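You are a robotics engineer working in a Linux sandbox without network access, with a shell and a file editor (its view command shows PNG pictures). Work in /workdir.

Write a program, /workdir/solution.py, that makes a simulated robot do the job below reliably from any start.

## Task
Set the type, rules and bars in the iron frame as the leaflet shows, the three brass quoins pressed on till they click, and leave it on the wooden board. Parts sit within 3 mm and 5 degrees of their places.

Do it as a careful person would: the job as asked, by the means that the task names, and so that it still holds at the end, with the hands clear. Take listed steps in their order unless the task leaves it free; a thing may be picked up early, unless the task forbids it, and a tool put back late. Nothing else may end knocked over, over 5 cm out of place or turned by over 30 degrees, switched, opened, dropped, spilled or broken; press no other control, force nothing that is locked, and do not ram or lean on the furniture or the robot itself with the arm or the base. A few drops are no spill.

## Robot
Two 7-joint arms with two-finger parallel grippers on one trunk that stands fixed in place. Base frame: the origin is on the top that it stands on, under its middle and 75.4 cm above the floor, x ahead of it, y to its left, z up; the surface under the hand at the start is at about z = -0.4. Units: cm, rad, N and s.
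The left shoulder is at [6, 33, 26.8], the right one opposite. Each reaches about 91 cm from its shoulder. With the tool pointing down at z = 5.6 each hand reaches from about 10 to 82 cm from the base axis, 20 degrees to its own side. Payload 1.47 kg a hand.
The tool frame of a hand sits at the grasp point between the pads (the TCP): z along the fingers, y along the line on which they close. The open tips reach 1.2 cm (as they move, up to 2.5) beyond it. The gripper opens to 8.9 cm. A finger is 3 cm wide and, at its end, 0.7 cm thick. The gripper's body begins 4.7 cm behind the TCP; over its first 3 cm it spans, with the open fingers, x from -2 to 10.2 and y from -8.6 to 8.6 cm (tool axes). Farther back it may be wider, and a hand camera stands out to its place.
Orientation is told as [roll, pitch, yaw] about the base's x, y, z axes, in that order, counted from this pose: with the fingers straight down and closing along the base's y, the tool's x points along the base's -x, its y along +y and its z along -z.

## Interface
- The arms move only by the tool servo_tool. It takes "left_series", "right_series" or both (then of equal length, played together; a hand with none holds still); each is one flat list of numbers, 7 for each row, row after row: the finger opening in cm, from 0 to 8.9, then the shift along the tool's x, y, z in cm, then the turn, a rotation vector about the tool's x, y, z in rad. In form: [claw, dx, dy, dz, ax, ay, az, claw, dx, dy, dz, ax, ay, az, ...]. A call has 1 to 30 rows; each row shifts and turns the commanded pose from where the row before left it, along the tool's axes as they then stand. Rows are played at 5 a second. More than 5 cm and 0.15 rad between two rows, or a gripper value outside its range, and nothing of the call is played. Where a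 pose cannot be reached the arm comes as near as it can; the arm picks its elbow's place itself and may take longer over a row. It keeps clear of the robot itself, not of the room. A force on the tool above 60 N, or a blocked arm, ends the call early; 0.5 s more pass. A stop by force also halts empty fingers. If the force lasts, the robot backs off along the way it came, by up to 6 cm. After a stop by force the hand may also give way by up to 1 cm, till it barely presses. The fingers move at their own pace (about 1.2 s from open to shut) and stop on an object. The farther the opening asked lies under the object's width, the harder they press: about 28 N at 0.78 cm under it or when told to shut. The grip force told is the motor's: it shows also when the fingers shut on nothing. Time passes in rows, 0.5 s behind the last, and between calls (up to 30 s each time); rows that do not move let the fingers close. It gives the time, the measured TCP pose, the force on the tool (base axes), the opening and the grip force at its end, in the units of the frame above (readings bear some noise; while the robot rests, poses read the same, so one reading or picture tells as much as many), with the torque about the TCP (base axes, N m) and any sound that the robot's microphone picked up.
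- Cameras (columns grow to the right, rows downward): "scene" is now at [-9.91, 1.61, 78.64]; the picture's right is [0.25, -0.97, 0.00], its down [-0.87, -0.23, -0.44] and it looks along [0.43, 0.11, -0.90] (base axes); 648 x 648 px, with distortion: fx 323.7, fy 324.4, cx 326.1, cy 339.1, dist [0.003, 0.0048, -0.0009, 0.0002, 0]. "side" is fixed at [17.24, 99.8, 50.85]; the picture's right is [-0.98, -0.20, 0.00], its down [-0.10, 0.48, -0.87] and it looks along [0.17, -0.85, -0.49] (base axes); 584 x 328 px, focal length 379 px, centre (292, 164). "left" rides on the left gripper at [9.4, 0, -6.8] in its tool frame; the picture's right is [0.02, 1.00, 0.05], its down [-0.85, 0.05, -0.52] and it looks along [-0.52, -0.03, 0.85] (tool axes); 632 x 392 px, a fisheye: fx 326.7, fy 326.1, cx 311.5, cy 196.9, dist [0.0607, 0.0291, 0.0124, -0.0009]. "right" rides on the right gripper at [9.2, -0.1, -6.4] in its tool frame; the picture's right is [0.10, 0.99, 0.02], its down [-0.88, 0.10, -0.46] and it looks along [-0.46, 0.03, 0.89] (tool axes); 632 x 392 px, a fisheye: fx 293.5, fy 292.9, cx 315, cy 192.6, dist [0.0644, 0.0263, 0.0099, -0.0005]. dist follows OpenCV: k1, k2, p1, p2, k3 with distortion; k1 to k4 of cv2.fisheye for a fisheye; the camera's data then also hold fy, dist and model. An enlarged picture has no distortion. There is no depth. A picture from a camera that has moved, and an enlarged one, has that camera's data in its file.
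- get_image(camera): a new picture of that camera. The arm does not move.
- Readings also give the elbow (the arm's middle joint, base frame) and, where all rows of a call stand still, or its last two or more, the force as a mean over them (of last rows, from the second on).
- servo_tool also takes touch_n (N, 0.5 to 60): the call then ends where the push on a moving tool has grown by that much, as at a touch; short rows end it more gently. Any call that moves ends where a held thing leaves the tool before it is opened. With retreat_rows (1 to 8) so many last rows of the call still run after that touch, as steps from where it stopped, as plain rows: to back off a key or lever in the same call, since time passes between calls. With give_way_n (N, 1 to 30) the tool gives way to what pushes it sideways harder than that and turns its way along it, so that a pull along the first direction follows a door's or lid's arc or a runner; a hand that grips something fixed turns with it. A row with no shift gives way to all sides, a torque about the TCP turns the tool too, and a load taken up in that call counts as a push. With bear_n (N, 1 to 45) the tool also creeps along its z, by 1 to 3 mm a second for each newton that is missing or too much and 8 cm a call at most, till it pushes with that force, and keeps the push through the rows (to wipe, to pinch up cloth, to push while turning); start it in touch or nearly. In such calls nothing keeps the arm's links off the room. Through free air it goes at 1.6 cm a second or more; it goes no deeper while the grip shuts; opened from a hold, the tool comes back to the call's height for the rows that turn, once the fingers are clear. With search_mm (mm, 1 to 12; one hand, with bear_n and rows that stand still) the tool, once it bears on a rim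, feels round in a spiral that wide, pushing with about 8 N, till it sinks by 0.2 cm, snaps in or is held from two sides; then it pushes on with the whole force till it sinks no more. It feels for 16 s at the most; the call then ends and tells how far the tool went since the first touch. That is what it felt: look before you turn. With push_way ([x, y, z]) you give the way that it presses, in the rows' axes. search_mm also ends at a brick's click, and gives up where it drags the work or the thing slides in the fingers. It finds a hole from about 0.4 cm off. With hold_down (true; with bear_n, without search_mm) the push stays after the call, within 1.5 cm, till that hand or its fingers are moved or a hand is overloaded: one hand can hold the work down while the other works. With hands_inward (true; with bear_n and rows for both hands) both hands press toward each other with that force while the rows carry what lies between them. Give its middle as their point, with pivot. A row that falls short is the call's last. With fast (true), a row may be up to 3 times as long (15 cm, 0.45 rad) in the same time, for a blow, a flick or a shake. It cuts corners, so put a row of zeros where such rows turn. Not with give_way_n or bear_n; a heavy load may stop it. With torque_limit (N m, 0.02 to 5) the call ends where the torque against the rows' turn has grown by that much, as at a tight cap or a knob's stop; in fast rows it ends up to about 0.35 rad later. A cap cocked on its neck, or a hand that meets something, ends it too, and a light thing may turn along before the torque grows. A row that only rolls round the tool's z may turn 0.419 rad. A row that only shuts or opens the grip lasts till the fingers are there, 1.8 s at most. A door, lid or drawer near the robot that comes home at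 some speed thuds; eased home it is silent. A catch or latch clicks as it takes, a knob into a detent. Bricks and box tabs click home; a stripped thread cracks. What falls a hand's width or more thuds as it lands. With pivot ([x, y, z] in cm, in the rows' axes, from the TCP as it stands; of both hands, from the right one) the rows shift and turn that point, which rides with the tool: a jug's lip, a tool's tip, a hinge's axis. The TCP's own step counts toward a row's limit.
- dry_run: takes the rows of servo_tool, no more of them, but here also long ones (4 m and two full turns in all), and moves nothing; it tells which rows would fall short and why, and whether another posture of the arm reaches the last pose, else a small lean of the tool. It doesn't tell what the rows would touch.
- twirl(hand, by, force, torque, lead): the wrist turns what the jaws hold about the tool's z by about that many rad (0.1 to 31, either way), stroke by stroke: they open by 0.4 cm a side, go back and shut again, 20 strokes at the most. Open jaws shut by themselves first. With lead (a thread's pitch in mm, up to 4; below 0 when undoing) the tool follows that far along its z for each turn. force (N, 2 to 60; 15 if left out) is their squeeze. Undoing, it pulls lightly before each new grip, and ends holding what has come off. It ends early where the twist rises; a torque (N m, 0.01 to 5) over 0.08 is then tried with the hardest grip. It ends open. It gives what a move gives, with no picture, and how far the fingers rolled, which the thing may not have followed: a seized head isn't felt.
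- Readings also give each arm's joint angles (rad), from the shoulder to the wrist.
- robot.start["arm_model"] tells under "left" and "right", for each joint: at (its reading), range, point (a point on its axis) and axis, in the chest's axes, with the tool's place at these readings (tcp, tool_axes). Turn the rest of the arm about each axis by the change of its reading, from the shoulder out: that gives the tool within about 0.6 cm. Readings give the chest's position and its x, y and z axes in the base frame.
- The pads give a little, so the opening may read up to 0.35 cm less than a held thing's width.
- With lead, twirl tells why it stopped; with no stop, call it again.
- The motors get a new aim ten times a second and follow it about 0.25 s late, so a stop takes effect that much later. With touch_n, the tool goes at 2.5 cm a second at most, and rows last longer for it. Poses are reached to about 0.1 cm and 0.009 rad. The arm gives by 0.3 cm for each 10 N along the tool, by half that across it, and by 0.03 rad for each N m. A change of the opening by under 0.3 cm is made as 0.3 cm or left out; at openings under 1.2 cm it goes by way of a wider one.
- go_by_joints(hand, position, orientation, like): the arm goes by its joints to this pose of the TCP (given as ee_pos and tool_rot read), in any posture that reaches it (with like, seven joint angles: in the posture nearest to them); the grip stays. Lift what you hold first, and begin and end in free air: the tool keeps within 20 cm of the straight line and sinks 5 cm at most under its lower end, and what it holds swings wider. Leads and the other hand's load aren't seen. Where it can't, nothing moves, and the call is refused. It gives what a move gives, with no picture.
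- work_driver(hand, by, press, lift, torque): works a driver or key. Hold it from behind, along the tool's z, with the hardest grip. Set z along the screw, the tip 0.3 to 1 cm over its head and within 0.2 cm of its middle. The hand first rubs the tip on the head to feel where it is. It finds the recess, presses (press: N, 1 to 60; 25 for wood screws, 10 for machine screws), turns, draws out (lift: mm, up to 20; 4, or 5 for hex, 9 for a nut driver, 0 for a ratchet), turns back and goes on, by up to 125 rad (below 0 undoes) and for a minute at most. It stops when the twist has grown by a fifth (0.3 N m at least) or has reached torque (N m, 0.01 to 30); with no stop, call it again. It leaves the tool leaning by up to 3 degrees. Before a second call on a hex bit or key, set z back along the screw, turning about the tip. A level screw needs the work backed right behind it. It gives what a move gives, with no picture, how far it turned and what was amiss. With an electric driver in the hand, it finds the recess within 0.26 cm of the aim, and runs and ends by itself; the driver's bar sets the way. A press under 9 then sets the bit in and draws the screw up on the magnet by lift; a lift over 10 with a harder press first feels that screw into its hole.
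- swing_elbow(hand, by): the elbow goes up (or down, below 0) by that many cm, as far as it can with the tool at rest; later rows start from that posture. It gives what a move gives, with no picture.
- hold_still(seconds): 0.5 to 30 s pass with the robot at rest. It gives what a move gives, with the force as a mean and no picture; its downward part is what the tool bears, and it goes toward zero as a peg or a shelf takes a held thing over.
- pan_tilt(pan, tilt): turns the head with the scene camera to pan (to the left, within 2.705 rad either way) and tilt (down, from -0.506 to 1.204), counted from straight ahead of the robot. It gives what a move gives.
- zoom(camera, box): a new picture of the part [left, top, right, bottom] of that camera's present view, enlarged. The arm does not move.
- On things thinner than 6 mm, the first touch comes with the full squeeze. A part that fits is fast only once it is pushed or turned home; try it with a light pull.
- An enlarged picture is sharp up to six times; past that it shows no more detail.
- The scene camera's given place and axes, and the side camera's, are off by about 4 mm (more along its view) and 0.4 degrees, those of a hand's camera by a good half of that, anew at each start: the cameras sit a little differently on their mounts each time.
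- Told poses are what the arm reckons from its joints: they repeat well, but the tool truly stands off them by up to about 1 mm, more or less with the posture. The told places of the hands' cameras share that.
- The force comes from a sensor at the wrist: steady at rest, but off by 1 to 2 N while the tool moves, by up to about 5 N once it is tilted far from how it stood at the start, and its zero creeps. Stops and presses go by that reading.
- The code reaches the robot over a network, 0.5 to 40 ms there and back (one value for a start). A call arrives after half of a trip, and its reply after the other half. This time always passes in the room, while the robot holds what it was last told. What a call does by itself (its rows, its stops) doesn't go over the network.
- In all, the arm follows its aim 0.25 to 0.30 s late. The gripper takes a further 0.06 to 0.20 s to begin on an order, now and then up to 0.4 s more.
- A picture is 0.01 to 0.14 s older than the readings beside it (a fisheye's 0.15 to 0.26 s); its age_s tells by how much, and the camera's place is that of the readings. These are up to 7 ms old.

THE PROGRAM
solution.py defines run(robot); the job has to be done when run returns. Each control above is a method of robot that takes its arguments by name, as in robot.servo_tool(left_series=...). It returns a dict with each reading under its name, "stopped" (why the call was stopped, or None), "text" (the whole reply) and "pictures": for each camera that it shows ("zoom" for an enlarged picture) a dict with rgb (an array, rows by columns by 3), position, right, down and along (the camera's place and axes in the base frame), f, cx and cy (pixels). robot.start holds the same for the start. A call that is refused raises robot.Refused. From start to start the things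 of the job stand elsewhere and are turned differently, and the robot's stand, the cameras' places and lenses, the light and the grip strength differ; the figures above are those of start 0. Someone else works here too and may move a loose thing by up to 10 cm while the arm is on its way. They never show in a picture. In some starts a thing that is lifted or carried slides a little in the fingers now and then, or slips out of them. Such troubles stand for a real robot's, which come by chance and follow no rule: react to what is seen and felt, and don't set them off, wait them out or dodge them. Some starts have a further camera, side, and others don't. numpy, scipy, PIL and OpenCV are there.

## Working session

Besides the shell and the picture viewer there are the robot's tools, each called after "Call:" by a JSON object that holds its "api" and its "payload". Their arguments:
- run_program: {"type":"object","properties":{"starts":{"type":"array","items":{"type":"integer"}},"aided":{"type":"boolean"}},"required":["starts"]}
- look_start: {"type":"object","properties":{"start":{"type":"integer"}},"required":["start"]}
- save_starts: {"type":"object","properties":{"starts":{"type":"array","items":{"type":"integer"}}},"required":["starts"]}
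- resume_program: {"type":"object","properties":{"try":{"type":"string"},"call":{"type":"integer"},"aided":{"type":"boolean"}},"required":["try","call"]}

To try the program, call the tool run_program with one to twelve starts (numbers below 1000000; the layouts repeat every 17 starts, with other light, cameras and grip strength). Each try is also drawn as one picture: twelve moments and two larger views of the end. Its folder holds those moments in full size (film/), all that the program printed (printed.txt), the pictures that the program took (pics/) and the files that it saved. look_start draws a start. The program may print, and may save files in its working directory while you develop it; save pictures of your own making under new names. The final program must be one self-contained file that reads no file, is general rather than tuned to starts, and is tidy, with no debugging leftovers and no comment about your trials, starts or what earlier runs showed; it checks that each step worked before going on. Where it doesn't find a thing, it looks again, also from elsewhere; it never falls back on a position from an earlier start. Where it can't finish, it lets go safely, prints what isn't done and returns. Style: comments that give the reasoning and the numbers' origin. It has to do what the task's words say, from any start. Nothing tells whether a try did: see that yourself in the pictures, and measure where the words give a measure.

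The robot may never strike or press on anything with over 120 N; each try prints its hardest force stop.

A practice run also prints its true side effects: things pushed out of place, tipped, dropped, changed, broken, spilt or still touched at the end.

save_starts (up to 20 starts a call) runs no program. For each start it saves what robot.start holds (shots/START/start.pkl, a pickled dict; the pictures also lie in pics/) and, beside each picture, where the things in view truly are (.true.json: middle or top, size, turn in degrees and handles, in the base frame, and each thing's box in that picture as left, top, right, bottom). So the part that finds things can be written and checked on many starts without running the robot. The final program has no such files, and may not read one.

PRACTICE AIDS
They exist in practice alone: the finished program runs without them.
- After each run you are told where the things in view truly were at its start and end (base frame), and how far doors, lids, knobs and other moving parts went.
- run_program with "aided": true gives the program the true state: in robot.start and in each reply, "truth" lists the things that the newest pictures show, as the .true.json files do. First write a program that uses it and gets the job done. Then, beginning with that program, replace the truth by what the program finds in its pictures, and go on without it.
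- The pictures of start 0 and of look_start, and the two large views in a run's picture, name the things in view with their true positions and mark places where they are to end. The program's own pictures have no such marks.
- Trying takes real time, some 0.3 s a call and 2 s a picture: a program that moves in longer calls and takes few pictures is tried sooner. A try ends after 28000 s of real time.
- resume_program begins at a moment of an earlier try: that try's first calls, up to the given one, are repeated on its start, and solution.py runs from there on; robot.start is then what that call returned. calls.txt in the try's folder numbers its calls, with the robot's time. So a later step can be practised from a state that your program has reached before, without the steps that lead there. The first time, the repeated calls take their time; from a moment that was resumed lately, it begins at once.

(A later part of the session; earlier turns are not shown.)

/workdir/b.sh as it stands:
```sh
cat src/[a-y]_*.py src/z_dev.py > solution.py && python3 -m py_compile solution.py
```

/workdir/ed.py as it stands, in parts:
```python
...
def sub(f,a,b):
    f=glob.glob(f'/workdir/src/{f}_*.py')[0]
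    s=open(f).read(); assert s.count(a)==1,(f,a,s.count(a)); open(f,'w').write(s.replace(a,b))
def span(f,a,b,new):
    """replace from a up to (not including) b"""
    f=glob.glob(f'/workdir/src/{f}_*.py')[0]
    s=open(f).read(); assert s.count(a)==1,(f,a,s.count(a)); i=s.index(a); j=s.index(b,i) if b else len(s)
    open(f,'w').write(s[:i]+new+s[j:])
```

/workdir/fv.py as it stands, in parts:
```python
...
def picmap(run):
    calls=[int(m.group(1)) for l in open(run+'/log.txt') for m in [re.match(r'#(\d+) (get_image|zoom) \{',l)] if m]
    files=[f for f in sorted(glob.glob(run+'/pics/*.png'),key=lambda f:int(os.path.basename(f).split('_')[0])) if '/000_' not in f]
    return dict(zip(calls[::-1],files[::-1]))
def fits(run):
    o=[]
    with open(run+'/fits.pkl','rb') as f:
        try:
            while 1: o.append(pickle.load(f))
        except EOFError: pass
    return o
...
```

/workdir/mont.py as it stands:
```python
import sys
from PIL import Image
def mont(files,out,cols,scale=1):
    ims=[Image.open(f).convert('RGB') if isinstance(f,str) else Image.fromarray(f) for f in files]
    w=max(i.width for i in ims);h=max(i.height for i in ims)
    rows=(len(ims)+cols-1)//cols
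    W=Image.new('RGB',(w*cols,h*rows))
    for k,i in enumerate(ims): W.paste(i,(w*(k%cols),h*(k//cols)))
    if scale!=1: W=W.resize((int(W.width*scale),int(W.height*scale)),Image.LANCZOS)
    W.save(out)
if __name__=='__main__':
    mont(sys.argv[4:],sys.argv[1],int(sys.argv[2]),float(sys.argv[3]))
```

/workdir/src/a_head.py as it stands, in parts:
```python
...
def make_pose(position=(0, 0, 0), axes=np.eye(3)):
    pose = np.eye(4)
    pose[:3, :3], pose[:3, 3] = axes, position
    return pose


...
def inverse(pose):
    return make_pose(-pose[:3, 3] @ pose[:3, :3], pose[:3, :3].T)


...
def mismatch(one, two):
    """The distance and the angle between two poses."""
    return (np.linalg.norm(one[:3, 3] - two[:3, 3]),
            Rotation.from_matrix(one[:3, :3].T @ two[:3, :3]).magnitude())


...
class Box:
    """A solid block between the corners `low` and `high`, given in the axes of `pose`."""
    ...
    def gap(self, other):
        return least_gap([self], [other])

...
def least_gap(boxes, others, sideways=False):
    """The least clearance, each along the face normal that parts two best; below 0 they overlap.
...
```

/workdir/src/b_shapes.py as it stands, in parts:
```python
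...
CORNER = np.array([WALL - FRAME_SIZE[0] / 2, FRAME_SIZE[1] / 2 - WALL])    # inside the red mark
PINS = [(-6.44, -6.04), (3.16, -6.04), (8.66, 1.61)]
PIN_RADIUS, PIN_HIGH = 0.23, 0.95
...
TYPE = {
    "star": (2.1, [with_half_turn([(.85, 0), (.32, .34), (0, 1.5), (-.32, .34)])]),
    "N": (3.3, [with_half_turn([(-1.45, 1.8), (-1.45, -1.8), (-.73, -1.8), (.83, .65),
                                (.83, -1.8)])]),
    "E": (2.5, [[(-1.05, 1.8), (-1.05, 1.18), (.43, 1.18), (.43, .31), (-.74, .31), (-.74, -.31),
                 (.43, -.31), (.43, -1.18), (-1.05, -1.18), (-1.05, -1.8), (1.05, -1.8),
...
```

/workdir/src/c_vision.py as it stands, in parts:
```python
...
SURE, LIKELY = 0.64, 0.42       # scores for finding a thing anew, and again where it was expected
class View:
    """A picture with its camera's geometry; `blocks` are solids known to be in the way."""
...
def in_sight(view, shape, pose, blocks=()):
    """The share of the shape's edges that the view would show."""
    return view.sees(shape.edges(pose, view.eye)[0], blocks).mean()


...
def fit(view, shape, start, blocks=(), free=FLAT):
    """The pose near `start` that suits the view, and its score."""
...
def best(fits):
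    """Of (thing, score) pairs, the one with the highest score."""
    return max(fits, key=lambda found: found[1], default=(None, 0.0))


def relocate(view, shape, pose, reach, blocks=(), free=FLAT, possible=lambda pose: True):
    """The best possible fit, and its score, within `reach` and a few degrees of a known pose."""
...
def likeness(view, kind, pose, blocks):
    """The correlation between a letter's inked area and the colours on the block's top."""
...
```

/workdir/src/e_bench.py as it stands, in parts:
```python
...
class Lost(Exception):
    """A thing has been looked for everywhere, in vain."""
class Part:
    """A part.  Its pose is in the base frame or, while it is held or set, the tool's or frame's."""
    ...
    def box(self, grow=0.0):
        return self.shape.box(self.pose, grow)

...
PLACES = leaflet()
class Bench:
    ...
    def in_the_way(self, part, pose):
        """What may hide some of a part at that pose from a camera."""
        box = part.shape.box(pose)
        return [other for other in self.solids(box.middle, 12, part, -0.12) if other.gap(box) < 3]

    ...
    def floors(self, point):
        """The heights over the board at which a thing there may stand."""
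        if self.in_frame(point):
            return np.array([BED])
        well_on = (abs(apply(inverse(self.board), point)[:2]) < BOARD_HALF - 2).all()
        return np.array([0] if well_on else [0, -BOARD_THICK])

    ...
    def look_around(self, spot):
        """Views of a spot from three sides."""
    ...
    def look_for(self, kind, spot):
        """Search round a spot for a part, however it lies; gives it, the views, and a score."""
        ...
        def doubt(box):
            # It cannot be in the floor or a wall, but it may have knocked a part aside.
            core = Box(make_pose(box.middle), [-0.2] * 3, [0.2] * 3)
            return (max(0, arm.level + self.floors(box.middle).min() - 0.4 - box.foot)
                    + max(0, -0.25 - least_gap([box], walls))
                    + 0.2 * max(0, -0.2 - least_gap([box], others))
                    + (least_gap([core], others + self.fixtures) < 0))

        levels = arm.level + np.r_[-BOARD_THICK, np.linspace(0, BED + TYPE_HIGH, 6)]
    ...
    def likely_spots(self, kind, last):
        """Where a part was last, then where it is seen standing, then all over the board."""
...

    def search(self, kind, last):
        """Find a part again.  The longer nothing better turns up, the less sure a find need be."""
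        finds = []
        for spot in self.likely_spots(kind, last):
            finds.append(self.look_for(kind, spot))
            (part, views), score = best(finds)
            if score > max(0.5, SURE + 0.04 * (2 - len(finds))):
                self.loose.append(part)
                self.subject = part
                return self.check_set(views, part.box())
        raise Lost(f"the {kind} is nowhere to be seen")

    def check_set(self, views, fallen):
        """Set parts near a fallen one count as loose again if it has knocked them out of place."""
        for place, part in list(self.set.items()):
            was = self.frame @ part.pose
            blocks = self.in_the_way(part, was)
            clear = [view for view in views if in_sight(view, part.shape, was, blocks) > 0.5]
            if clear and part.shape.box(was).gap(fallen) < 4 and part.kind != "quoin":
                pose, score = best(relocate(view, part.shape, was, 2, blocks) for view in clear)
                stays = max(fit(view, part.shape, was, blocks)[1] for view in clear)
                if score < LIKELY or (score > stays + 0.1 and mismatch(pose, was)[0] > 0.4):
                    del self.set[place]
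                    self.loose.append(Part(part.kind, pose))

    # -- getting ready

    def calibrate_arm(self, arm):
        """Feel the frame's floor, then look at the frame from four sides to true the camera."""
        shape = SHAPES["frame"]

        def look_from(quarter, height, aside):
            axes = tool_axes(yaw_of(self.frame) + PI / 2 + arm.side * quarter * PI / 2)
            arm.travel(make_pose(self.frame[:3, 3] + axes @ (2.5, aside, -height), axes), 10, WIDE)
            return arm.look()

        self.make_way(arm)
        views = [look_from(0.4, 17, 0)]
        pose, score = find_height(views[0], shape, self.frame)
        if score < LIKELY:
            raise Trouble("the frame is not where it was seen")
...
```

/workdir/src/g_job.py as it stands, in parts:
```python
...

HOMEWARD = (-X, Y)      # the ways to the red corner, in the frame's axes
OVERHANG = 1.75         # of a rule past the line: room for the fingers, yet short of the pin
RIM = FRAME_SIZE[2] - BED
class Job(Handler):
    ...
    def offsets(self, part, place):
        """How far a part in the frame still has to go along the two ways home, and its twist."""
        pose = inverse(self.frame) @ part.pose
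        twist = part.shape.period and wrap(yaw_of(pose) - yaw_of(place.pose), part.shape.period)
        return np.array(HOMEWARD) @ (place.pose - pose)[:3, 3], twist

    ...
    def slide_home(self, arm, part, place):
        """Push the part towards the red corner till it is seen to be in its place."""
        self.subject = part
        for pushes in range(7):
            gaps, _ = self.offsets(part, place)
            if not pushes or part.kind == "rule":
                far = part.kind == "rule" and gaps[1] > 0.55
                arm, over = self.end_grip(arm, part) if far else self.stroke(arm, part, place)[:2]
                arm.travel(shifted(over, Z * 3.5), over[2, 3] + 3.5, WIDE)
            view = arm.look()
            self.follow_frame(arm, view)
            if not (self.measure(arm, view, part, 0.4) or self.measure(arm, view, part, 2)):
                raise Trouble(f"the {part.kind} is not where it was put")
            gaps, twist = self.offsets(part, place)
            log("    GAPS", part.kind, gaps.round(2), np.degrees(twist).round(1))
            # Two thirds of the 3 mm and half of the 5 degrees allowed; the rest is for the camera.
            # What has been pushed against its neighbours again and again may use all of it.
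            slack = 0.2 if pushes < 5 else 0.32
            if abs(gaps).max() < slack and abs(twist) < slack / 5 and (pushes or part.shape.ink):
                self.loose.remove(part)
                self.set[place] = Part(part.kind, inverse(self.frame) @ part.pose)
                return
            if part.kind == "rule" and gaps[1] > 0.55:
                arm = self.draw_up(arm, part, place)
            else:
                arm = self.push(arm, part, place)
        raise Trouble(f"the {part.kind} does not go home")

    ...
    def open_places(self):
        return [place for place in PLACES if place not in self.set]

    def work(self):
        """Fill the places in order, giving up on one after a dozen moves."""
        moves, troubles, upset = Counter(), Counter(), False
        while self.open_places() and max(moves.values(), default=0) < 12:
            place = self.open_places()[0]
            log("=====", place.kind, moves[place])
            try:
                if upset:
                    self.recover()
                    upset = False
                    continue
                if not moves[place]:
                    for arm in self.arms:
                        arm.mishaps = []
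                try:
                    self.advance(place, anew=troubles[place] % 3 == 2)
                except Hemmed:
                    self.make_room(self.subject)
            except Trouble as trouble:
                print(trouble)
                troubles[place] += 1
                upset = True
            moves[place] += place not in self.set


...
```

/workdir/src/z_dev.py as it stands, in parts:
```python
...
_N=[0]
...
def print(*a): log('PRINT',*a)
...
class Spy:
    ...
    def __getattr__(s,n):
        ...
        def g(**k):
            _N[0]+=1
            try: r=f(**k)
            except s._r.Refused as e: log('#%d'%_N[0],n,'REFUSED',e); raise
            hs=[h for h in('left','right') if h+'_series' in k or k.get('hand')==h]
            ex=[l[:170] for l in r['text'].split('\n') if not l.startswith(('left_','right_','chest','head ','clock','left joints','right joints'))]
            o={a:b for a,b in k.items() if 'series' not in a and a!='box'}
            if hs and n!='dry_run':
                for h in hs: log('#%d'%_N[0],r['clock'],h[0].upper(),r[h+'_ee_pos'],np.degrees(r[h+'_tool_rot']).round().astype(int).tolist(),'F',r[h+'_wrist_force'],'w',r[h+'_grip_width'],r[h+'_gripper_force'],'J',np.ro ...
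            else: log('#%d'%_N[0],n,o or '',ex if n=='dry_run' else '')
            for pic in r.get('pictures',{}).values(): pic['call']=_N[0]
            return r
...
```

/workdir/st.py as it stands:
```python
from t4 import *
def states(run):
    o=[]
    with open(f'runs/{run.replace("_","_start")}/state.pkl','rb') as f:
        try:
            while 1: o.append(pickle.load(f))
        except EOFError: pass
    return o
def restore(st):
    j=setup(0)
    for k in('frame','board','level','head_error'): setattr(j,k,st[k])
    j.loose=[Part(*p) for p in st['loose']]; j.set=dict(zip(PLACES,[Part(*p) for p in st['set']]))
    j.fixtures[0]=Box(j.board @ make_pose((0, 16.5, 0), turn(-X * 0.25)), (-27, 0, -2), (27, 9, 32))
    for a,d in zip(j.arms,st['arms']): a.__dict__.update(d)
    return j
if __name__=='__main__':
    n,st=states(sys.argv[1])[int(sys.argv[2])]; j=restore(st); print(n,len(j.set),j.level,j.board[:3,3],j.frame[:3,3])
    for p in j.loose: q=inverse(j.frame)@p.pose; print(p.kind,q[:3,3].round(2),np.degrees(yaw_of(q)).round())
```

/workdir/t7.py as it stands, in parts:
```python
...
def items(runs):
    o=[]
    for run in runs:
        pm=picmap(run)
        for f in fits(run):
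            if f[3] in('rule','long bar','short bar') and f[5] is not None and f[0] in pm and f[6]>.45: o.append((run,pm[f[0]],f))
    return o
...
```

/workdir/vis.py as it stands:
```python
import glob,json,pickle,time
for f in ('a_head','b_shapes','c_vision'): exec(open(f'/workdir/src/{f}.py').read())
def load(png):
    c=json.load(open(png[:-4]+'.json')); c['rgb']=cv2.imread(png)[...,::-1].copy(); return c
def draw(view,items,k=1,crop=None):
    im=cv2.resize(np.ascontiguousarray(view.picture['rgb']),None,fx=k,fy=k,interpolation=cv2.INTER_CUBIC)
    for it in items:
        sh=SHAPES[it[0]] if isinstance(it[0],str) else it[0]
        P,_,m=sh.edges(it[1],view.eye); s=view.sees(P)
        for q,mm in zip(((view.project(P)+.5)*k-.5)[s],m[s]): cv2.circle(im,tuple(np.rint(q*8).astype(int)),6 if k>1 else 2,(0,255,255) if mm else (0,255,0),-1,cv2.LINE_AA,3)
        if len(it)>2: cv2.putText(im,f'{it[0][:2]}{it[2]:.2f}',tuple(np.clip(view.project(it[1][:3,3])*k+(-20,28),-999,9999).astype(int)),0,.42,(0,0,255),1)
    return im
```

```bash
cd /workdir && cat ed.py tr.py t11.py | head -150; ls runs | tail -12
```

```text
import glob
def sub(f,a,b):
    f=glob.glob(f'/workdir/src/{f}_*.py')[0]
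    s=open(f).read(); assert s.count(a)==1,(f,a,s.count(a)); open(f,'w').write(s.replace(a,b))
def span(f,a,b,new):
    """replace from a up to (not including) b"""
    f=glob.glob(f'/workdir/src/{f}_*.py')[0]
    s=open(f).read(); assert s.count(a)==1,(f,a,s.count(a)); i=s.index(a); j=s.index(b,i) if b else len(s)
    open(f,'w').write(s[:i]+new+s[j:])
import sys,glob,re
for d in sorted(glob.glob(f'runs/{sys.argv[1].replace("_","_start")}*')):
    L=open(d+'/log.txt').read().split('\n'); print('\n##',d[5:],L[-2]); n=None; last=None
    for i,l in enumerate(L):
        m=re.match(r'#(\d+) ',l)
        if m: n=m.group(1)
        if l.startswith('====='): step=l[6:].rsplit(' ',1)[0]
        o=None
        if l.startswith('PRINT') or 'Trouble:' in l or 'Error' in l: o=l.replace('PRINT ','').replace('the ','')[:42]+'@'+n
        if l.startswith('  >>') and 'check_set' not in l and 'put_aside' not in l: o=l[5:].replace("'",'').replace(' []','')
        m=re.match(r' +look_for .* (t\d+)\) (\S+)',l)
        if m: o='%s/%s'%m.groups()
        if l.startswith('FINAL') or 'SLID' in l: o=l.strip().replace(', ',' ')
        if o:
            if 'step' in dir() and step!=last: print('\n ['+step+']',end=' '); last=step
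            print(o,end='; ')
from drops import *
D=drops(); sel=eval(sys.argv[1]); out={}; GT={}
for f in glob.glob('v/gt?.pkl'): GT.update(pickle.load(open(f,'rb')))
old={}
for f in glob.glob('v/out*.pkl'): old.update(pickle.load(open(f,'rb')))
for i in sel:
    kind,spot,st,views,T=D[i]; j=restore(st); sh=SHAPES[kind]; t0=time.time()
    for k in range(i):
        o=(GT[k],1) if k in GT else out.get(k,old.get(k))
        if (D[k][2]['board']==st['board']).all() and o and o[1]>.45: j.loose.append(Part(D[k][0],o[0]))
    j.look_around=lambda s:(j.arms[0],views); j.arms[0].level=j.level
    (part,_),sc=j.look_for(kind,spot); pose=part.pose; out[i]=pose,sc
    m=sh.box(pose).middle
    e=min(mismatch(pose@flat_pose(0,0,0,y),GT[i])[1] for y in np.arange(0,6,sh.period)) if i in GT else None
    print(i,kind,'%.2f t%.0f'%(sc,np.degrees(np.arccos(np.clip(pose[2,2],-1,1)))),('/%s d%.2f'%(T.get('tilt'),np.linalg.norm(m-T['centre'])) if T else 'foot%.2f'%(sh.box(pose).foot-j.level)),'' if e is None else 'e%.0f'%np.degrees(e),'%.0fs'%(time.time()-t0),end=' | ',flush=True)
    im=crop(draw(views[1],[(kind,pose)]),views[1],T['centre'] if T and kind!='rule' else m,80); cv2.putText(im,f'{i} {kind} {sc:.2f}',(2,12),0,.45,(0,0,255)); cv2.imwrite(f'v/d{i:02}.png',im[...,::-1])
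if len(sel)==24: pickle.dump(out,open(f'v/out{min(sel)}.pkl','wb'))
018_start7
019_start0
020_start136
020_start137
020_start138
020_start140
020_start141
020_start143
020_start144
020_start146
021_start144
022_start144
```

```bash
cd /workdir && for d in runs/*020*; do echo "== $d"; grep -h "look_for" $d/log.txt | cut -c5-90 | head -14; done 2>/dev/null | head -120
```

```text
== runs/020_start136
look_for P (34.24 13.22 2.43 y-170.0 t90) 0.74 35.3s
look_for P (34.23 13.22 2.43 y37.8 t90) 0.83 37.9s
look_for P (34.14 13.17 2.43 y-121.8 t90) 0.80 35.9s
look_for P (34.09 13.13 2.43 y44.0 t90) 0.81 35.3s
look_for P (33.96 13.10 2.43 y158.6 t90) 0.82 38.3s
look_for P (33.07 9.50 1.03 y-78.7 t0) 1.02 39.1s
look_for rule (30.92 12.33 1.28 y79.9 t81) 0.78 47.8s
look_for rule (30.76 12.46 1.43 y-100.0 t90) 0.79 53.2s
look_for S (34.32 41.06 0.53 y85.4 t0) 1.03 35.1s
look_for rule (24.36 -20.24 0.55 y178.9 t14) 0.68 49.7s
look_for rule (24.52 -20.27 0.60 y-1.2 t15) 0.67 47.8s
look_for quoin (24.46 13.94 1.03 y11.4 t0) 0.70 22.0s
look_for T (28.94 8.89 2.16 y-107.7 t83) 0.77 41.7s
look_for S (28.80 7.46 1.03 y83.2 t0) 0.90 41.2s
== runs/020_start137
look_for O (38.36 8.80 -0.11 y26.0 t0) 1.11 42.1s
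look_for O (35.72 -0.62 -0.07 y111.3 t0) 1.01 38.3s
look_for long bar (22.91 -15.82 0.43 y-90.6 t0) 0.78 43.0s
look_for long bar (22.90 -15.79 0.43 y-90.7 t0) 0.81 45.1s
look_for long bar (22.81 -16.04 0.43 y-91.0 t0) 0.77 39.2s
look_for long bar (22.64 -16.40 0.43 y89.0 t0) 0.87 40.5s
look_for long bar (22.58 -16.78 0.43 y89.0 t0) 0.81 39.6s
look_for long bar (22.34 -17.28 0.43 y-90.8 t0) 0.77 37.0s
look_for long bar (22.33 -16.88 0.43 y89.1 t0) 0.84 35.9s
look_for long bar (22.32 -17.67 0.43 y-91.1 t0) 0.76 39.4s
look_for long bar (22.29 -17.94 0.43 y89.0 t0) 0.75 39.5s
look_for long bar (22.29 -17.49 0.43 y89.1 t0) 0.74 45.8s
look_for long bar (22.32 -16.86 0.43 y-91.0 t0) 0.79 43.5s
look_for long bar (22.32 -17.15 0.43 y89.1 t0) 0.75 43.4s
== runs/020_start138
look_for long bar (36.76 -2.37 4.42 y102.9 t84) 0.49 38.4s
look_for long bar (42.60 -37.45 0.87 y11.2 t0) 0.46 30.3s
look_for long bar (25.82 -4.78 5.27 y-78.7 t90) 0.37 34.9s
look_for long bar (37.97 0.96 3.61 y103.0 t89) 0.50 42.4s
look_for long bar (15.65 7.17 0.13 y-77.0 t82) 0.38 36.9s
look_for long bar (35.63 -26.36 2.48 y109.6 t11) 0.52 41.5s
look_for long bar (35.45 -25.84 2.59 y109.6 t8) 0.47 33.9s
look_for long bar (42.62 -37.42 0.87 y-168.8 t0) 0.47 31.5s
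look_for long bar (35.62 -26.33 2.51 y109.6 t11) 0.50 35.9s
look_for long bar (36.43 -28.50 2.80 y109.7 t19) 0.51 32.1s
look_for long bar (47.74 -36.31 0.87 y12.1 t0) 0.51 26.4s
look_for long bar (42.60 -37.45 0.87 y-168.4 t0) 0.49 31.4s
look_for long bar (44.76 -31.63 0.87 y19.7 t0) 0.54 32.7s
look_for long bar (35.68 -27.06 2.73 y106.6 t12) 0.48 39.1s
== runs/020_start140
look_for N (30.99 2.56 2.36 y113.5 t90) 0.75 34.9s
look_for P (33.72 12.87 2.11 y-54.9 t90) 0.82 37.7s
look_for P (34.56 -22.68 2.07 y14.4 t90) 0.87 35.0s
look_for star (36.61 -11.04 4.38 y171.2 t82) 0.45 34.5s
look_for star (32.69 -5.71 5.53 y91.6 t177) 0.44 30.3s
look_for star (30.67 -3.26 3.52 y94.0 t10) 0.63 39.3s
look_for star (35.85 -6.57 4.26 y165.6 t96) 0.52 41.1s
look_for star (32.76 -5.66 5.77 y-87.1 t168) 0.43 33.2s
look_for star (32.66 -6.12 6.02 y154.7 t118) 0.57 37.2s
look_for star (43.34 6.18 3.26 y-92.7 t91) 0.45 32.6s
look_for star (36.39 -7.46 4.58 y104.4 t90) 0.55 31.7s
look_for star (35.52 -4.33 5.86 y-44.8 t108) 0.43 32.3s
look_for star (29.10 -3.64 4.58 y113.3 t36) 0.56 34.2s
look_for star (43.29 9.47 1.76 y100.8 t90) 0.44 34.9s
== runs/020_start141
look_for rule (37.37 -23.67 0.83 y97.6 t90) 0.83 39.1s
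look_for short bar (32.77 -40.97 0.43 y18.1 t0) 0.85 21.4s
== runs/020_start143
look_for P (39.41 14.63 2.36 y75.1 t90) 0.80 37.2s
look_for rule (35.66 -15.41 0.25 y-90.2 t0) 0.70 37.2s
look_for rule (35.10 6.22 3.13 y-91.5 t96) 0.65 39.7s
look_for rule (37.32 6.24 3.43 y-91.2 t102) 0.49 44.1s
look_for rule (37.25 7.43 3.32 y-91.3 t90) 0.48 39.6s
look_for rule (37.13 6.24 2.84 y-91.4 t79) 0.50 48.6s
look_for rule (35.01 8.90 6.02 y90.6 t120) 0.57 46.7s
look_for rule (45.55 18.51 4.47 y88.6 t96) 0.46 41.4s
look_for rule (37.34 6.27 2.58 y-91.3 t83) 0.57 43.9s
look_for rule (37.37 6.17 2.87 y-92.6 t66) 0.55 39.5s
look_for rule (20.43 3.90 3.23 y-89.9 t69) 0.51 38.8s
look_for rule (45.19 7.59 3.62 y88.6 t91) 0.48 39.8s
look_for rule (37.23 7.45 3.24 y-91.3 t90) 0.48 45.4s
look_for rule (37.46 5.63 3.17 y-92.5 t72) 0.55 51.0s
== runs/020_start144
look_for P (37.28 23.26 0.74 y74.2 t0) 1.04 39.0s
look_for O (40.61 19.38 0.74 y-59.2 t0) 1.13 42.6s
look_for rule (34.58 10.98 3.30 y-103.7 t84) 0.55 41.6s
look_for rule (21.71 -9.53 2.44 y78.2 t104) 0.68 39.0s
look_for rule (23.39 -9.79 0.83 y74.1 t8) 0.70 40.1s
look_for rule (24.72 -3.78 2.43 y-94.5 t90) 0.66 47.7s
look_for rule (24.77 -3.75 2.51 y-94.8 t92) 0.83 51.6s
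look_for rule (18.01 16.51 1.76 y-103.5 t83) 0.58 42.6s
look_for rule (28.63 -11.62 0.73 y80.1 t0) 0.65 39.8s
look_for long bar (22.10 13.89 1.78 y76.3 t66) 0.84 43.6s
look_for long bar (22.12 13.80 1.73 y-103.5 t69) 0.82 40.0s
look_for long bar (22.09 13.68 1.79 y76.4 t70) 0.86 39.5s
look_for long bar (22.07 13.59 1.72 y-103.6 t69) 0.83 42.4s
look_for T (23.91 7.98 2.62 y150.4 t90) 0.92 42.1s
== runs/020_start146
look_for T (32.30 4.02 2.81 y-53.5 t1) 0.98 39.7s
look_for quoin (30.11 -21.78 -0.06 y172.3 t0) 0.80 22.6s
look_for quoin (30.34 -21.25 -0.06 y-133.4 t0) 0.81 23.7s
```

```bash
cd /workdir && ls runs/020_start140 runs/020_start140/film | head -40; cat hv.py; cat drops.py; du -sh runs; df -h . | tail -1
```

```text
runs/020_start140:
calls.txt
film
film.png
fits.pkl
log.txt
pics
printed.txt
solution.py
state.pkl

runs/020_start140/film:
00_0s.png
01_114s.png
02_269s.png
03_549s.png
04_958s.png
05_1227s.png
06_1777s.png
07_2353s.png
08_2749s.png
09_3003s.png
10_3394s.png
11_3688s.png
from fv import *
from drops import crop
run=rundir(sys.argv[1]); pm=picmap(run); ims=[]
for c in sys.argv[2].split(','):
    v=View(load(pm[int(c)])); ims.append(cv2.resize(crop(v.picture['rgb'],v,eval(sys.argv[3]),int(sys.argv[4])),(480,480)))
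mont(ims,'v/a.png',3)
from st import *
from mont import mont
from vis import draw
def drops():
    o=[]
    for fn in sorted(glob.glob('runs/018*/drops.pkl')):
        with open(fn,'rb') as f:
            try:
                while 1:
                    kind,spot,st,vs,tr=pickle.load(f); views=[]
                    for p,e,a,bl in vs:
                        v=View(p,[Box(make_pose(m,x),-h,h) for x,m,h in bl]); v.eye,v.axes=e,a; views.append(v)
                    T=[t for t in (tr['things'] if isinstance(tr,dict) else tr or []) if 'centre' in t and nm(t)==kind]
                    T=min(T,key=lambda t:np.linalg.norm(t['centre'][:2]-spot[:2]),default=None)
                    o.append((kind,spot,st,views,T))
            except EOFError: pass
    return o
def crop(im,v,p,r=75):
    x,y=v.project(np.array(p,float)).astype(int); im=cv2.copyMakeBorder(im,300,300,300,300,0); return np.ascontiguousarray(im[y+300-r:y+300+r,x+300-r:x+300+r])
if __name__=='__main__':
    D=drops(); ims=[]
    for i,(kind,spot,st,views,T) in enumerate(D):
        im=crop(views[1].picture['rgb'],views[1],T['centre'] if T and kind!='rule' else (*spot[:2],st['level']+1),80)
        cv2.putText(im,f'{i} {kind} {T.get("tilt","") if T else ""}',(2,12),0,.45,(0,0,255)); ims.append(im)
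    mont(ims,'v/a.png',8)
2.1G	runs
/dev/vda        252G  3.7G   78G   5% /
```

View /workdir/runs/020_start140/film/11_3688s.png

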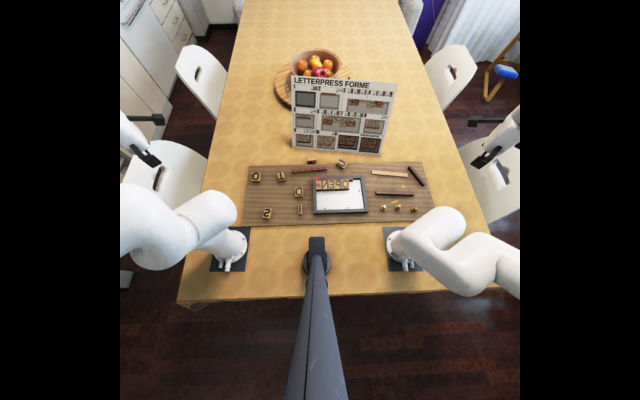

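```bash
cd /workdir && cat > /tmp/e1.py <<'EOF'
from ed import *
sub('e','''            # It cannot be in the floor or a wall, but it may have knocked a part aside.
            core = Box(make_pose(box.middle), [-0.2] * 3, [0.2] * 3)
            return (max(0, arm.level + self.floors(box.middle).min() - 0.4 - box.foot)
                    + max(0, -0.25 - least_gap([box], walls))
                    + 0.2 * max(0, -0.2 - least_gap([box], others))
                    + (least_gap([core], others + self.fixtures) < 0))
''','''            # It cannot float, nor be in the floor or a wall, but it may have knocked a part aside.
            core = Box(make_pose(box.middle), [-0.2] * 3, [0.2] * 3)
            over = box.foot - arm.level - self.floors(box.middle)
            to_wall, to_part = least_gap([box], walls), least_gap([box], others)
            return (max(0, -0.4 - over.max(), min(*over, to_wall, to_part) - 0.4)
                    + max(0, -0.25 - to_wall) + 0.2 * max(0, -0.2 - to_part)
                    + (least_gap([core], others + self.fixtures[1:]) < 0))
''')
span('e','''    def search(self, kind, last):''','''    # -- getting ready''','''    def search(self, kind, last):
        """Find a part again.  The longer nothing better turns up, the less sure a find need be.

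        Other things' edges get a block a score of up to 0.57, a small one up to 0.63.
        """
        finds, least = [], 0.66 if kind in TYPE else 0.58
        for spot in self.likely_spots(kind, last):
            finds.append(self.look_for(kind, spot))
            (part, views), score = best(finds)
            if score > max(least, 0.72 - 0.04 * len(finds)):
                # If it lies behind the board, the leaflet stands farther back than was allowed for.
                card = self.fixtures[0]
                card.middle += self.board[:3, 1] * max(0, 1.5 - card.gap(part.box()))
                self.loose.append(part)
                self.subject = part
                return self.check_set(views, part.box())
        raise Lost(f"the {kind} is nowhere to be seen")

    def disturbed(self, views, near):
        """The places near a block that these views show to have lost their type, rule or bar."""
        for place, part in self.set.items():
            shape, was = part.shape, self.frame @ part.pose
            blocks = self.in_the_way(part, was)
            clear = [view for view in views if in_sight(view, shape, was, blocks) > 0.5]
            if clear and shape.period and shape.box(was).gap(near) < 4:
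                pose, score = best(relocate(view, shape, was, 2, blocks) for view in clear)
                stays = max(fit(view, shape, was, blocks)[1] for view in clear)
                # Amid its neighbours a block has hardly any edges, but its letter still shows.
                if part.kind in TYPE and max(likeness(v, part.kind, was, blocks) for v in clear) > 0.45:
                    continue
                if stays < 0.35 or (score > stays + 0.15 and mismatch(pose, was)[0] > 0.4):
                    yield place, pose, score

    def check_set(self, views, near):
        """What has been knocked out of its place is loose again; if it has toppled, so is all after it."""
        for place, pose, score in list(self.disturbed(views, near)):
            for other in PLACES[PLACES.index(place):] if score < LIKELY else [place]:
                if other in self.set:
                    part = self.set.pop(other)
                    part.pose = pose if other is place else self.frame @ part.pose
                    self.loose.append(part)

''')
sub('g','''                self.set[place] = Part(part.kind, inverse(self.frame) @ part.pose)
                return
''','''                self.set[place] = Part(part.kind, inverse(self.frame) @ part.pose)
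                if any(self.disturbed([view], part.box())):
                    self.check_set(self.look_around(part.pose[:3, 3])[1], part.box())
                return
''')
EOF
python3 /tmp/e1.py 2>&1 || PYTHONPATH=. python3 /tmp/e1.py; cat t14.py st.py fv.py
```

```text
from fv import *
from st import *
import collections
S=[]
for run in sorted(glob.glob('runs/020*')):
    L=open(run+'/log.txt').read().split('\n'); F=fits(run); pm=picmap(run); name=run[5:].replace('start','')
    last=0
    for n,st in states(name):
        if len(st['set'])!=last+1 or len(st['set'])>17: last=len(st['set']); continue
        last=len(st['set']); j=restore(st); c=max(k for k in pm if k<=n); f=[f for f in F if f[0]==c]
        v=View(load(pm[c])); v.eye,v.axes=f[0][1:3]; v.blocks=blocks(f[0])[:10]
        ps=list(j.set.values()); new=ps[-1].shape.box(j.frame@ps[-1].pose)
        for p in ps[:-1]:
            w=j.frame@p.pose
            if p.shape.box(w).gap(new)>1: continue
            b=j.in_the_way(p,w); s=in_sight(v,p.shape,w,b); q,sc=fit(v,p.shape,w,b)
            S.append((round(float(sc),2),name[4:],c,p.kind,round(float(s),2),round(float(likeness(v,p.kind,q,b)),2) if p.kind in TYPE else None))
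S.sort(); print(len(S),np.percentile([s[0] for s in S],[5,25,50]),np.percentile([s[4] for s in S],[5,25,50])); print(S[:22]); print([s for s in S if s[5] is not None and s[5]<.6])
from t4 import *
def states(run):
    o=[]
    with open(f'runs/{run.replace("_","_start")}/state.pkl','rb') as f:
        try:
            while 1: o.append(pickle.load(f))
        except EOFError: pass
    return o
def restore(st):
    j=setup(0)
    for k in('frame','board','level','head_error'): setattr(j,k,st[k])
    j.loose=[Part(*p) for p in st['loose']]; j.set=dict(zip(PLACES,[Part(*p) for p in st['set']]))
    j.fixtures[0]=Box(j.board @ make_pose((0, 16.5, 0), turn(-X * 0.25)), (-27, 0, -2), (27, 9, 32))
    for a,d in zip(j.arms,st['arms']): a.__dict__.update(d)
    return j
if __name__=='__main__':
    n,st=states(sys.argv[1])[int(sys.argv[2])]; j=restore(st); print(n,len(j.set),j.level,j.board[:3,3],j.frame[:3,3])
    for p in j.loose: q=inverse(j.frame)@p.pose; print(p.kind,q[:3,3].round(2),np.degrees(yaw_of(q)).round())
"""fv.py RUN call[,call..] [k] [cols]: draw the fits of those picture calls"""
from vis import *
import sys,re,os
from mont import mont
def picmap(run):
    calls=[int(m.group(1)) for l in open(run+'/log.txt') for m in [re.match(r'#(\d+) (get_image|zoom) \{',l)] if m]
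    files=[f for f in sorted(glob.glob(run+'/pics/*.png'),key=lambda f:int(os.path.basename(f).split('_')[0])) if '/000_' not in f]
    return dict(zip(calls[::-1],files[::-1]))
def fits(run):
    o=[]
    with open(run+'/fits.pkl','rb') as f:
        try:
            while 1: o.append(pickle.load(f))
        except EOFError: pass
    return o
def blocks(f):
    return [Box(make_pose(m,a),-h,h) for a,m,h in f[7]]
def getview(run,c):
    v=View(load(picmap(run)[c])); F=[f for f in fits(run) if f[0]==c]
    if F: v.eye,v.axes=F[0][1:3]
    return v,F
def rundir(r): return glob.glob(f'/workdir/runs/{r}*')[0] if '_' not in r else '/workdir/runs/'+r.replace('_','_start')
if __name__=='__main__':
    k=float(sys.argv[3]) if len(sys.argv)>3 else 1; ims=[]
    for c in sys.argv[2].split(','):
        run=rundir(sys.argv[1]+('_'+c.split(':')[0] if ':' in c else '')); c=int(c.split(':')[-1])
        v,F=getview(run,abs(c)); ims.append(draw(v,[(f[3],f[5],f[6]) for f in F if c>0],k))
    mont(ims,'v/a.png',min(len(ims),int(sys.argv[4]) if len(sys.argv)>4 else 2))
```

```bash
cd /workdir && cat > /tmp/e1.py <<'EOF'
from ed import *
span('e','''    def disturbed(self, views, near):''','''    # -- getting ready''','''    def disturbed(self, views, near):
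        """The places near a block whose parts these views show shifted or toppled.

        Only the last two that were set can topple; the others hold each other up.
        """
        for place, part in self.set.items():
            shape, was = part.shape, self.frame @ part.pose
            blocks = self.in_the_way(part, was)
            clear = [view for view in views if in_sight(view, shape, was, blocks) > 0.5]
            if not clear or not shape.period or shape.box(was).gap(near) > 3:
                continue
            # Amid its neighbours a block has hardly any edges, but its letter still shows.
            if part.kind in TYPE and max(likeness(v, part.kind, was, blocks) for v in clear) > 0.45:
                continue
            stays = max(fit(view, shape, was, blocks)[1] for view in clear)
            pose, score = best(relocate(view, shape, was, 2, blocks) for view in clear)
            if score > max(LIKELY, stays + 0.15) and mismatch(pose, was)[0] > 0.4:
                yield place, pose
            elif stays < 0.35 and place in list(self.set)[-2:]:
                yield from ((later, self.frame @ self.set[later].pose) for later in self.set
                            if PLACES.index(later) >= PLACES.index(place) and later.shape.period)

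    def check_set(self, views, near):
        """What has been knocked out of its place counts as loose again."""
        for place, pose in dict(self.disturbed(views, near)).items():
            del self.set[place]
            self.loose.append(Part(place.kind, pose))

''')
s=open('src/z_dev.py').read()
s=s.replace("""            _N[0]+=1
""","""            _N[0]+=1
            if _t.process_time()>900 and not _AB: _AB.append(1); raise Lost('DEV ABORT')
""").replace("_N=[0]\n","_N=[0]; _AB=[]\n")
open('src/z_dev.py','w').write(s)
EOF
PYTHONPATH=. python3 /tmp/e1.py; sh b.sh; cat > t14.py <<'EOF'
from fv import *
from st import *
N=0
for run in sorted(glob.glob(f'runs/{sys.argv[1]}*')):
    F=fits(run); pm=picmap(run); name=run[5:].replace('start','')
    last=0
    for n,st in states(name):
        if len(st['set'])!=last+1 or len(st['set'])>17: last=len(st['set']); continue
        last=len(st['set']); j=restore(st); c=max(k for k in pm if k<=n); f=[f for f in F if f[0]==c]
        v=View(load(pm[c])); v.eye,v.axes=f[0][1:3]; v.blocks=blocks(f[0])[:10]
        ps=list(j.set.values()); new=ps[-1].shape.box(j.frame@ps[-1].pose); N+=1
        d=dict(j.disturbed([v],new))
        if d: print(name,c,ps[-1].kind,[(p.kind,(inverse(j.frame)@q-p.pose)[:2,3].round(1).tolist()) for p,q in d.items()])
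print(N)
EOF
head -20 vis.py t4.py; OMP_NUM_THREADS=1 python3 t14.py 020
```

```text
==> vis.py <==
import glob,json,pickle,time
for f in ('a_head','b_shapes','c_vision'): exec(open(f'/workdir/src/{f}.py').read())
def load(png):
    c=json.load(open(png[:-4]+'.json')); c['rgb']=cv2.imread(png)[...,::-1].copy(); return c
def draw(view,items,k=1,crop=None):
    im=cv2.resize(np.ascontiguousarray(view.picture['rgb']),None,fx=k,fy=k,interpolation=cv2.INTER_CUBIC)
    for it in items:
        sh=SHAPES[it[0]] if isinstance(it[0],str) else it[0]
        P,_,m=sh.edges(it[1],view.eye); s=view.sees(P)
        for q,mm in zip(((view.project(P)+.5)*k-.5)[s],m[s]): cv2.circle(im,tuple(np.rint(q*8).astype(int)),6 if k>1 else 2,(0,255,255) if mm else (0,255,0),-1,cv2.LINE_AA,3)
        if len(it)>2: cv2.putText(im,f'{it[0][:2]}{it[2]:.2f}',tuple(np.clip(view.project(it[1][:3,3])*k+(-20,28),-999,9999).astype(int)),0,.42,(0,0,255),1)
    return im

==> t4.py <==
import pickle,time,glob,sys
for f in sorted(glob.glob('src/[a-y]_*.py')): exec(open(f).read())
from truths import truth
def log(*a): pass
def nm(t): return {'star ornament':'star','wooden rule':'rule','iron frame':'frame'}.get(t['name'],t['name'][-1].upper())
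Arm.park=Arm.unwind=lambda *a:None
class R:
    Refused=KeyError
    def dry_run(s,**k): assert len(list(k.values())[0])<=210; return {'text':''}
def setup(s):
    r=R(); r.start=pickle.load(open(f'shots/{s}/start.pkl','rb')); j=Job(r)
    for t in truth(s):
        if 'centre' not in t: continue
        p=flat_pose(*t['centre'][:2],t['foot_top_z'][0],np.radians(t['yaw']))
        if nm(t)=='frame': j.frame=p; j.level=p[2,3]
        else: j.loose.append(Part(nm(t),p))
    j.board=j.frame@flat_pose(0,2,0)
    j.fixtures=[Box(j.board @ make_pose((0, 16.5, 0), turn(-X * 0.25)), (-27, 0, -2), (27, 9, 32)),Box(np.eye(4), (-9, -3, 7), (7, 3, 30)), Box(np.eye(4), (-7, -5.5, -2), (5.5, 5.5, 9))]
    for a in j.arms: a.fixtures=j.fixtures; a.level=j.level
    return j
020_136 120 star [('rule', [-0.8, 0.0])]
020_136 723 S [('T', [-0.1, -0.1]), ('S', [-0.2, -0.0])]
020_136 814 rule [('T', [-1.7, 0.1]), ('S', [-0.2, -0.0]), ('rule', [-0.0, -0.0])]
020_144 854 S [('T', [-0.0, -0.1]), ('S', [-0.1, -0.0])]
020_144 885 rule [('T', [-1.5, 0.4])]
120
```

```bash
cd /workdir && cat > /tmp/e1.py <<'EOF'
from ed import *
sub('e','''            pose, score = best(relocate(view, shape, was, 2, blocks) for view in clear)
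            if score > max(LIKELY, stays + 0.15) and mismatch(pose, was)[0] > 0.4:
''','''            pose, score = best(relocate(view, shape, was, 2, blocks) for view in clear)
            gaps = np.array(HOMEWARD) @ (part.pose - inverse(self.frame) @ pose)[:3, 3]
            if score > max(LIKELY, stays + 0.15) and gaps.max() > 0.4 and gaps.min() > -0.3:
''')
sub('g','''HOMEWARD = (-X, Y)      # the ways to the red corner, in the frame's axes
''','')
sub('b','''PINS = [''','''HOMEWARD = np.array([-X, Y])        # the ways to that corner, in the frame's axes
PINS = [''')
sub('e','np.array(HOMEWARD)','HOMEWARD'); sub('g','np.array(HOMEWARD)','HOMEWARD')
sub('g','moves[place] += place not in self.set','moves[place] += 1')
sub('g','''        while self.open_places() and max(moves.values(), default=0) < 12:
''','''        while self.open_places() and moves[self.open_places()[0]] < 12:
''')
EOF
PYTHONPATH=. python3 /tmp/e1.py; sh b.sh; (OMP_NUM_THREADS=1 python3 t11.py "range(0,48,4)" > /tmp/a.txt & OMP_NUM_THREADS=1 python3 t11.py "range(2,48,4)" > /tmp/b.txt; wait); cat /tmp/a.txt /tmp/b.txt
```

```text
0 rule 0.86 t90 /90 d0.04  41s | 4 rule 0.72 t90 /0 d8.04  41s | 8 S 0.82 t42 /41 d0.02 e1 37s | 12 rule 0.64 t0 /0 d0.02  43s | 16 long bar 0.87 t6 foot0.53  34s | 20 I 0.79 t90 /90 d0.10 e2 34s | 24 E 0.71 t90 /90 d0.06 e1 39s | 28 short bar 0.74 t87 foot-0.09  26s | 32 P 0.91 t180 /180 d0.08 e180 37s | 36 E 0.90 t29 /29 d0.10 e1 38s | 40 long bar 0.86 t9 foot0.08  34s | 44 P 1.02 t2 /0 d0.10 e1 39s | 2 quoin 0.62 t90 foot0.50  19s | 6 N 0.95 t0 /0 d0.04 e1 40s | 10 D 0.89 t180 /180 d0.06 e180 38s | 14 quoin 0.75 t0 foot0.50  20s | 18 star 1.13 t0 /0 d0.06 e0 34s | 22 T 1.07 t0 /0 d0.07 e1 40s | 26 quoin 0.60 t90 foot0.00  21s | 30 S 0.94 t34 /36 d0.06 e1 39s | 34 U 0.98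 t90 /90 d0.07 e1 39s | 38 quoin 0.79 t0 foot0.00  21s | 42 N 0.88 t180 /180 d0.07 e2 37s | 46 I 0.93 t1 /0 d0.04 e0 36s | 
```

```bash
cd /workdir && sh b.sh && grep -c "" solution.py
```

```text
2119
```

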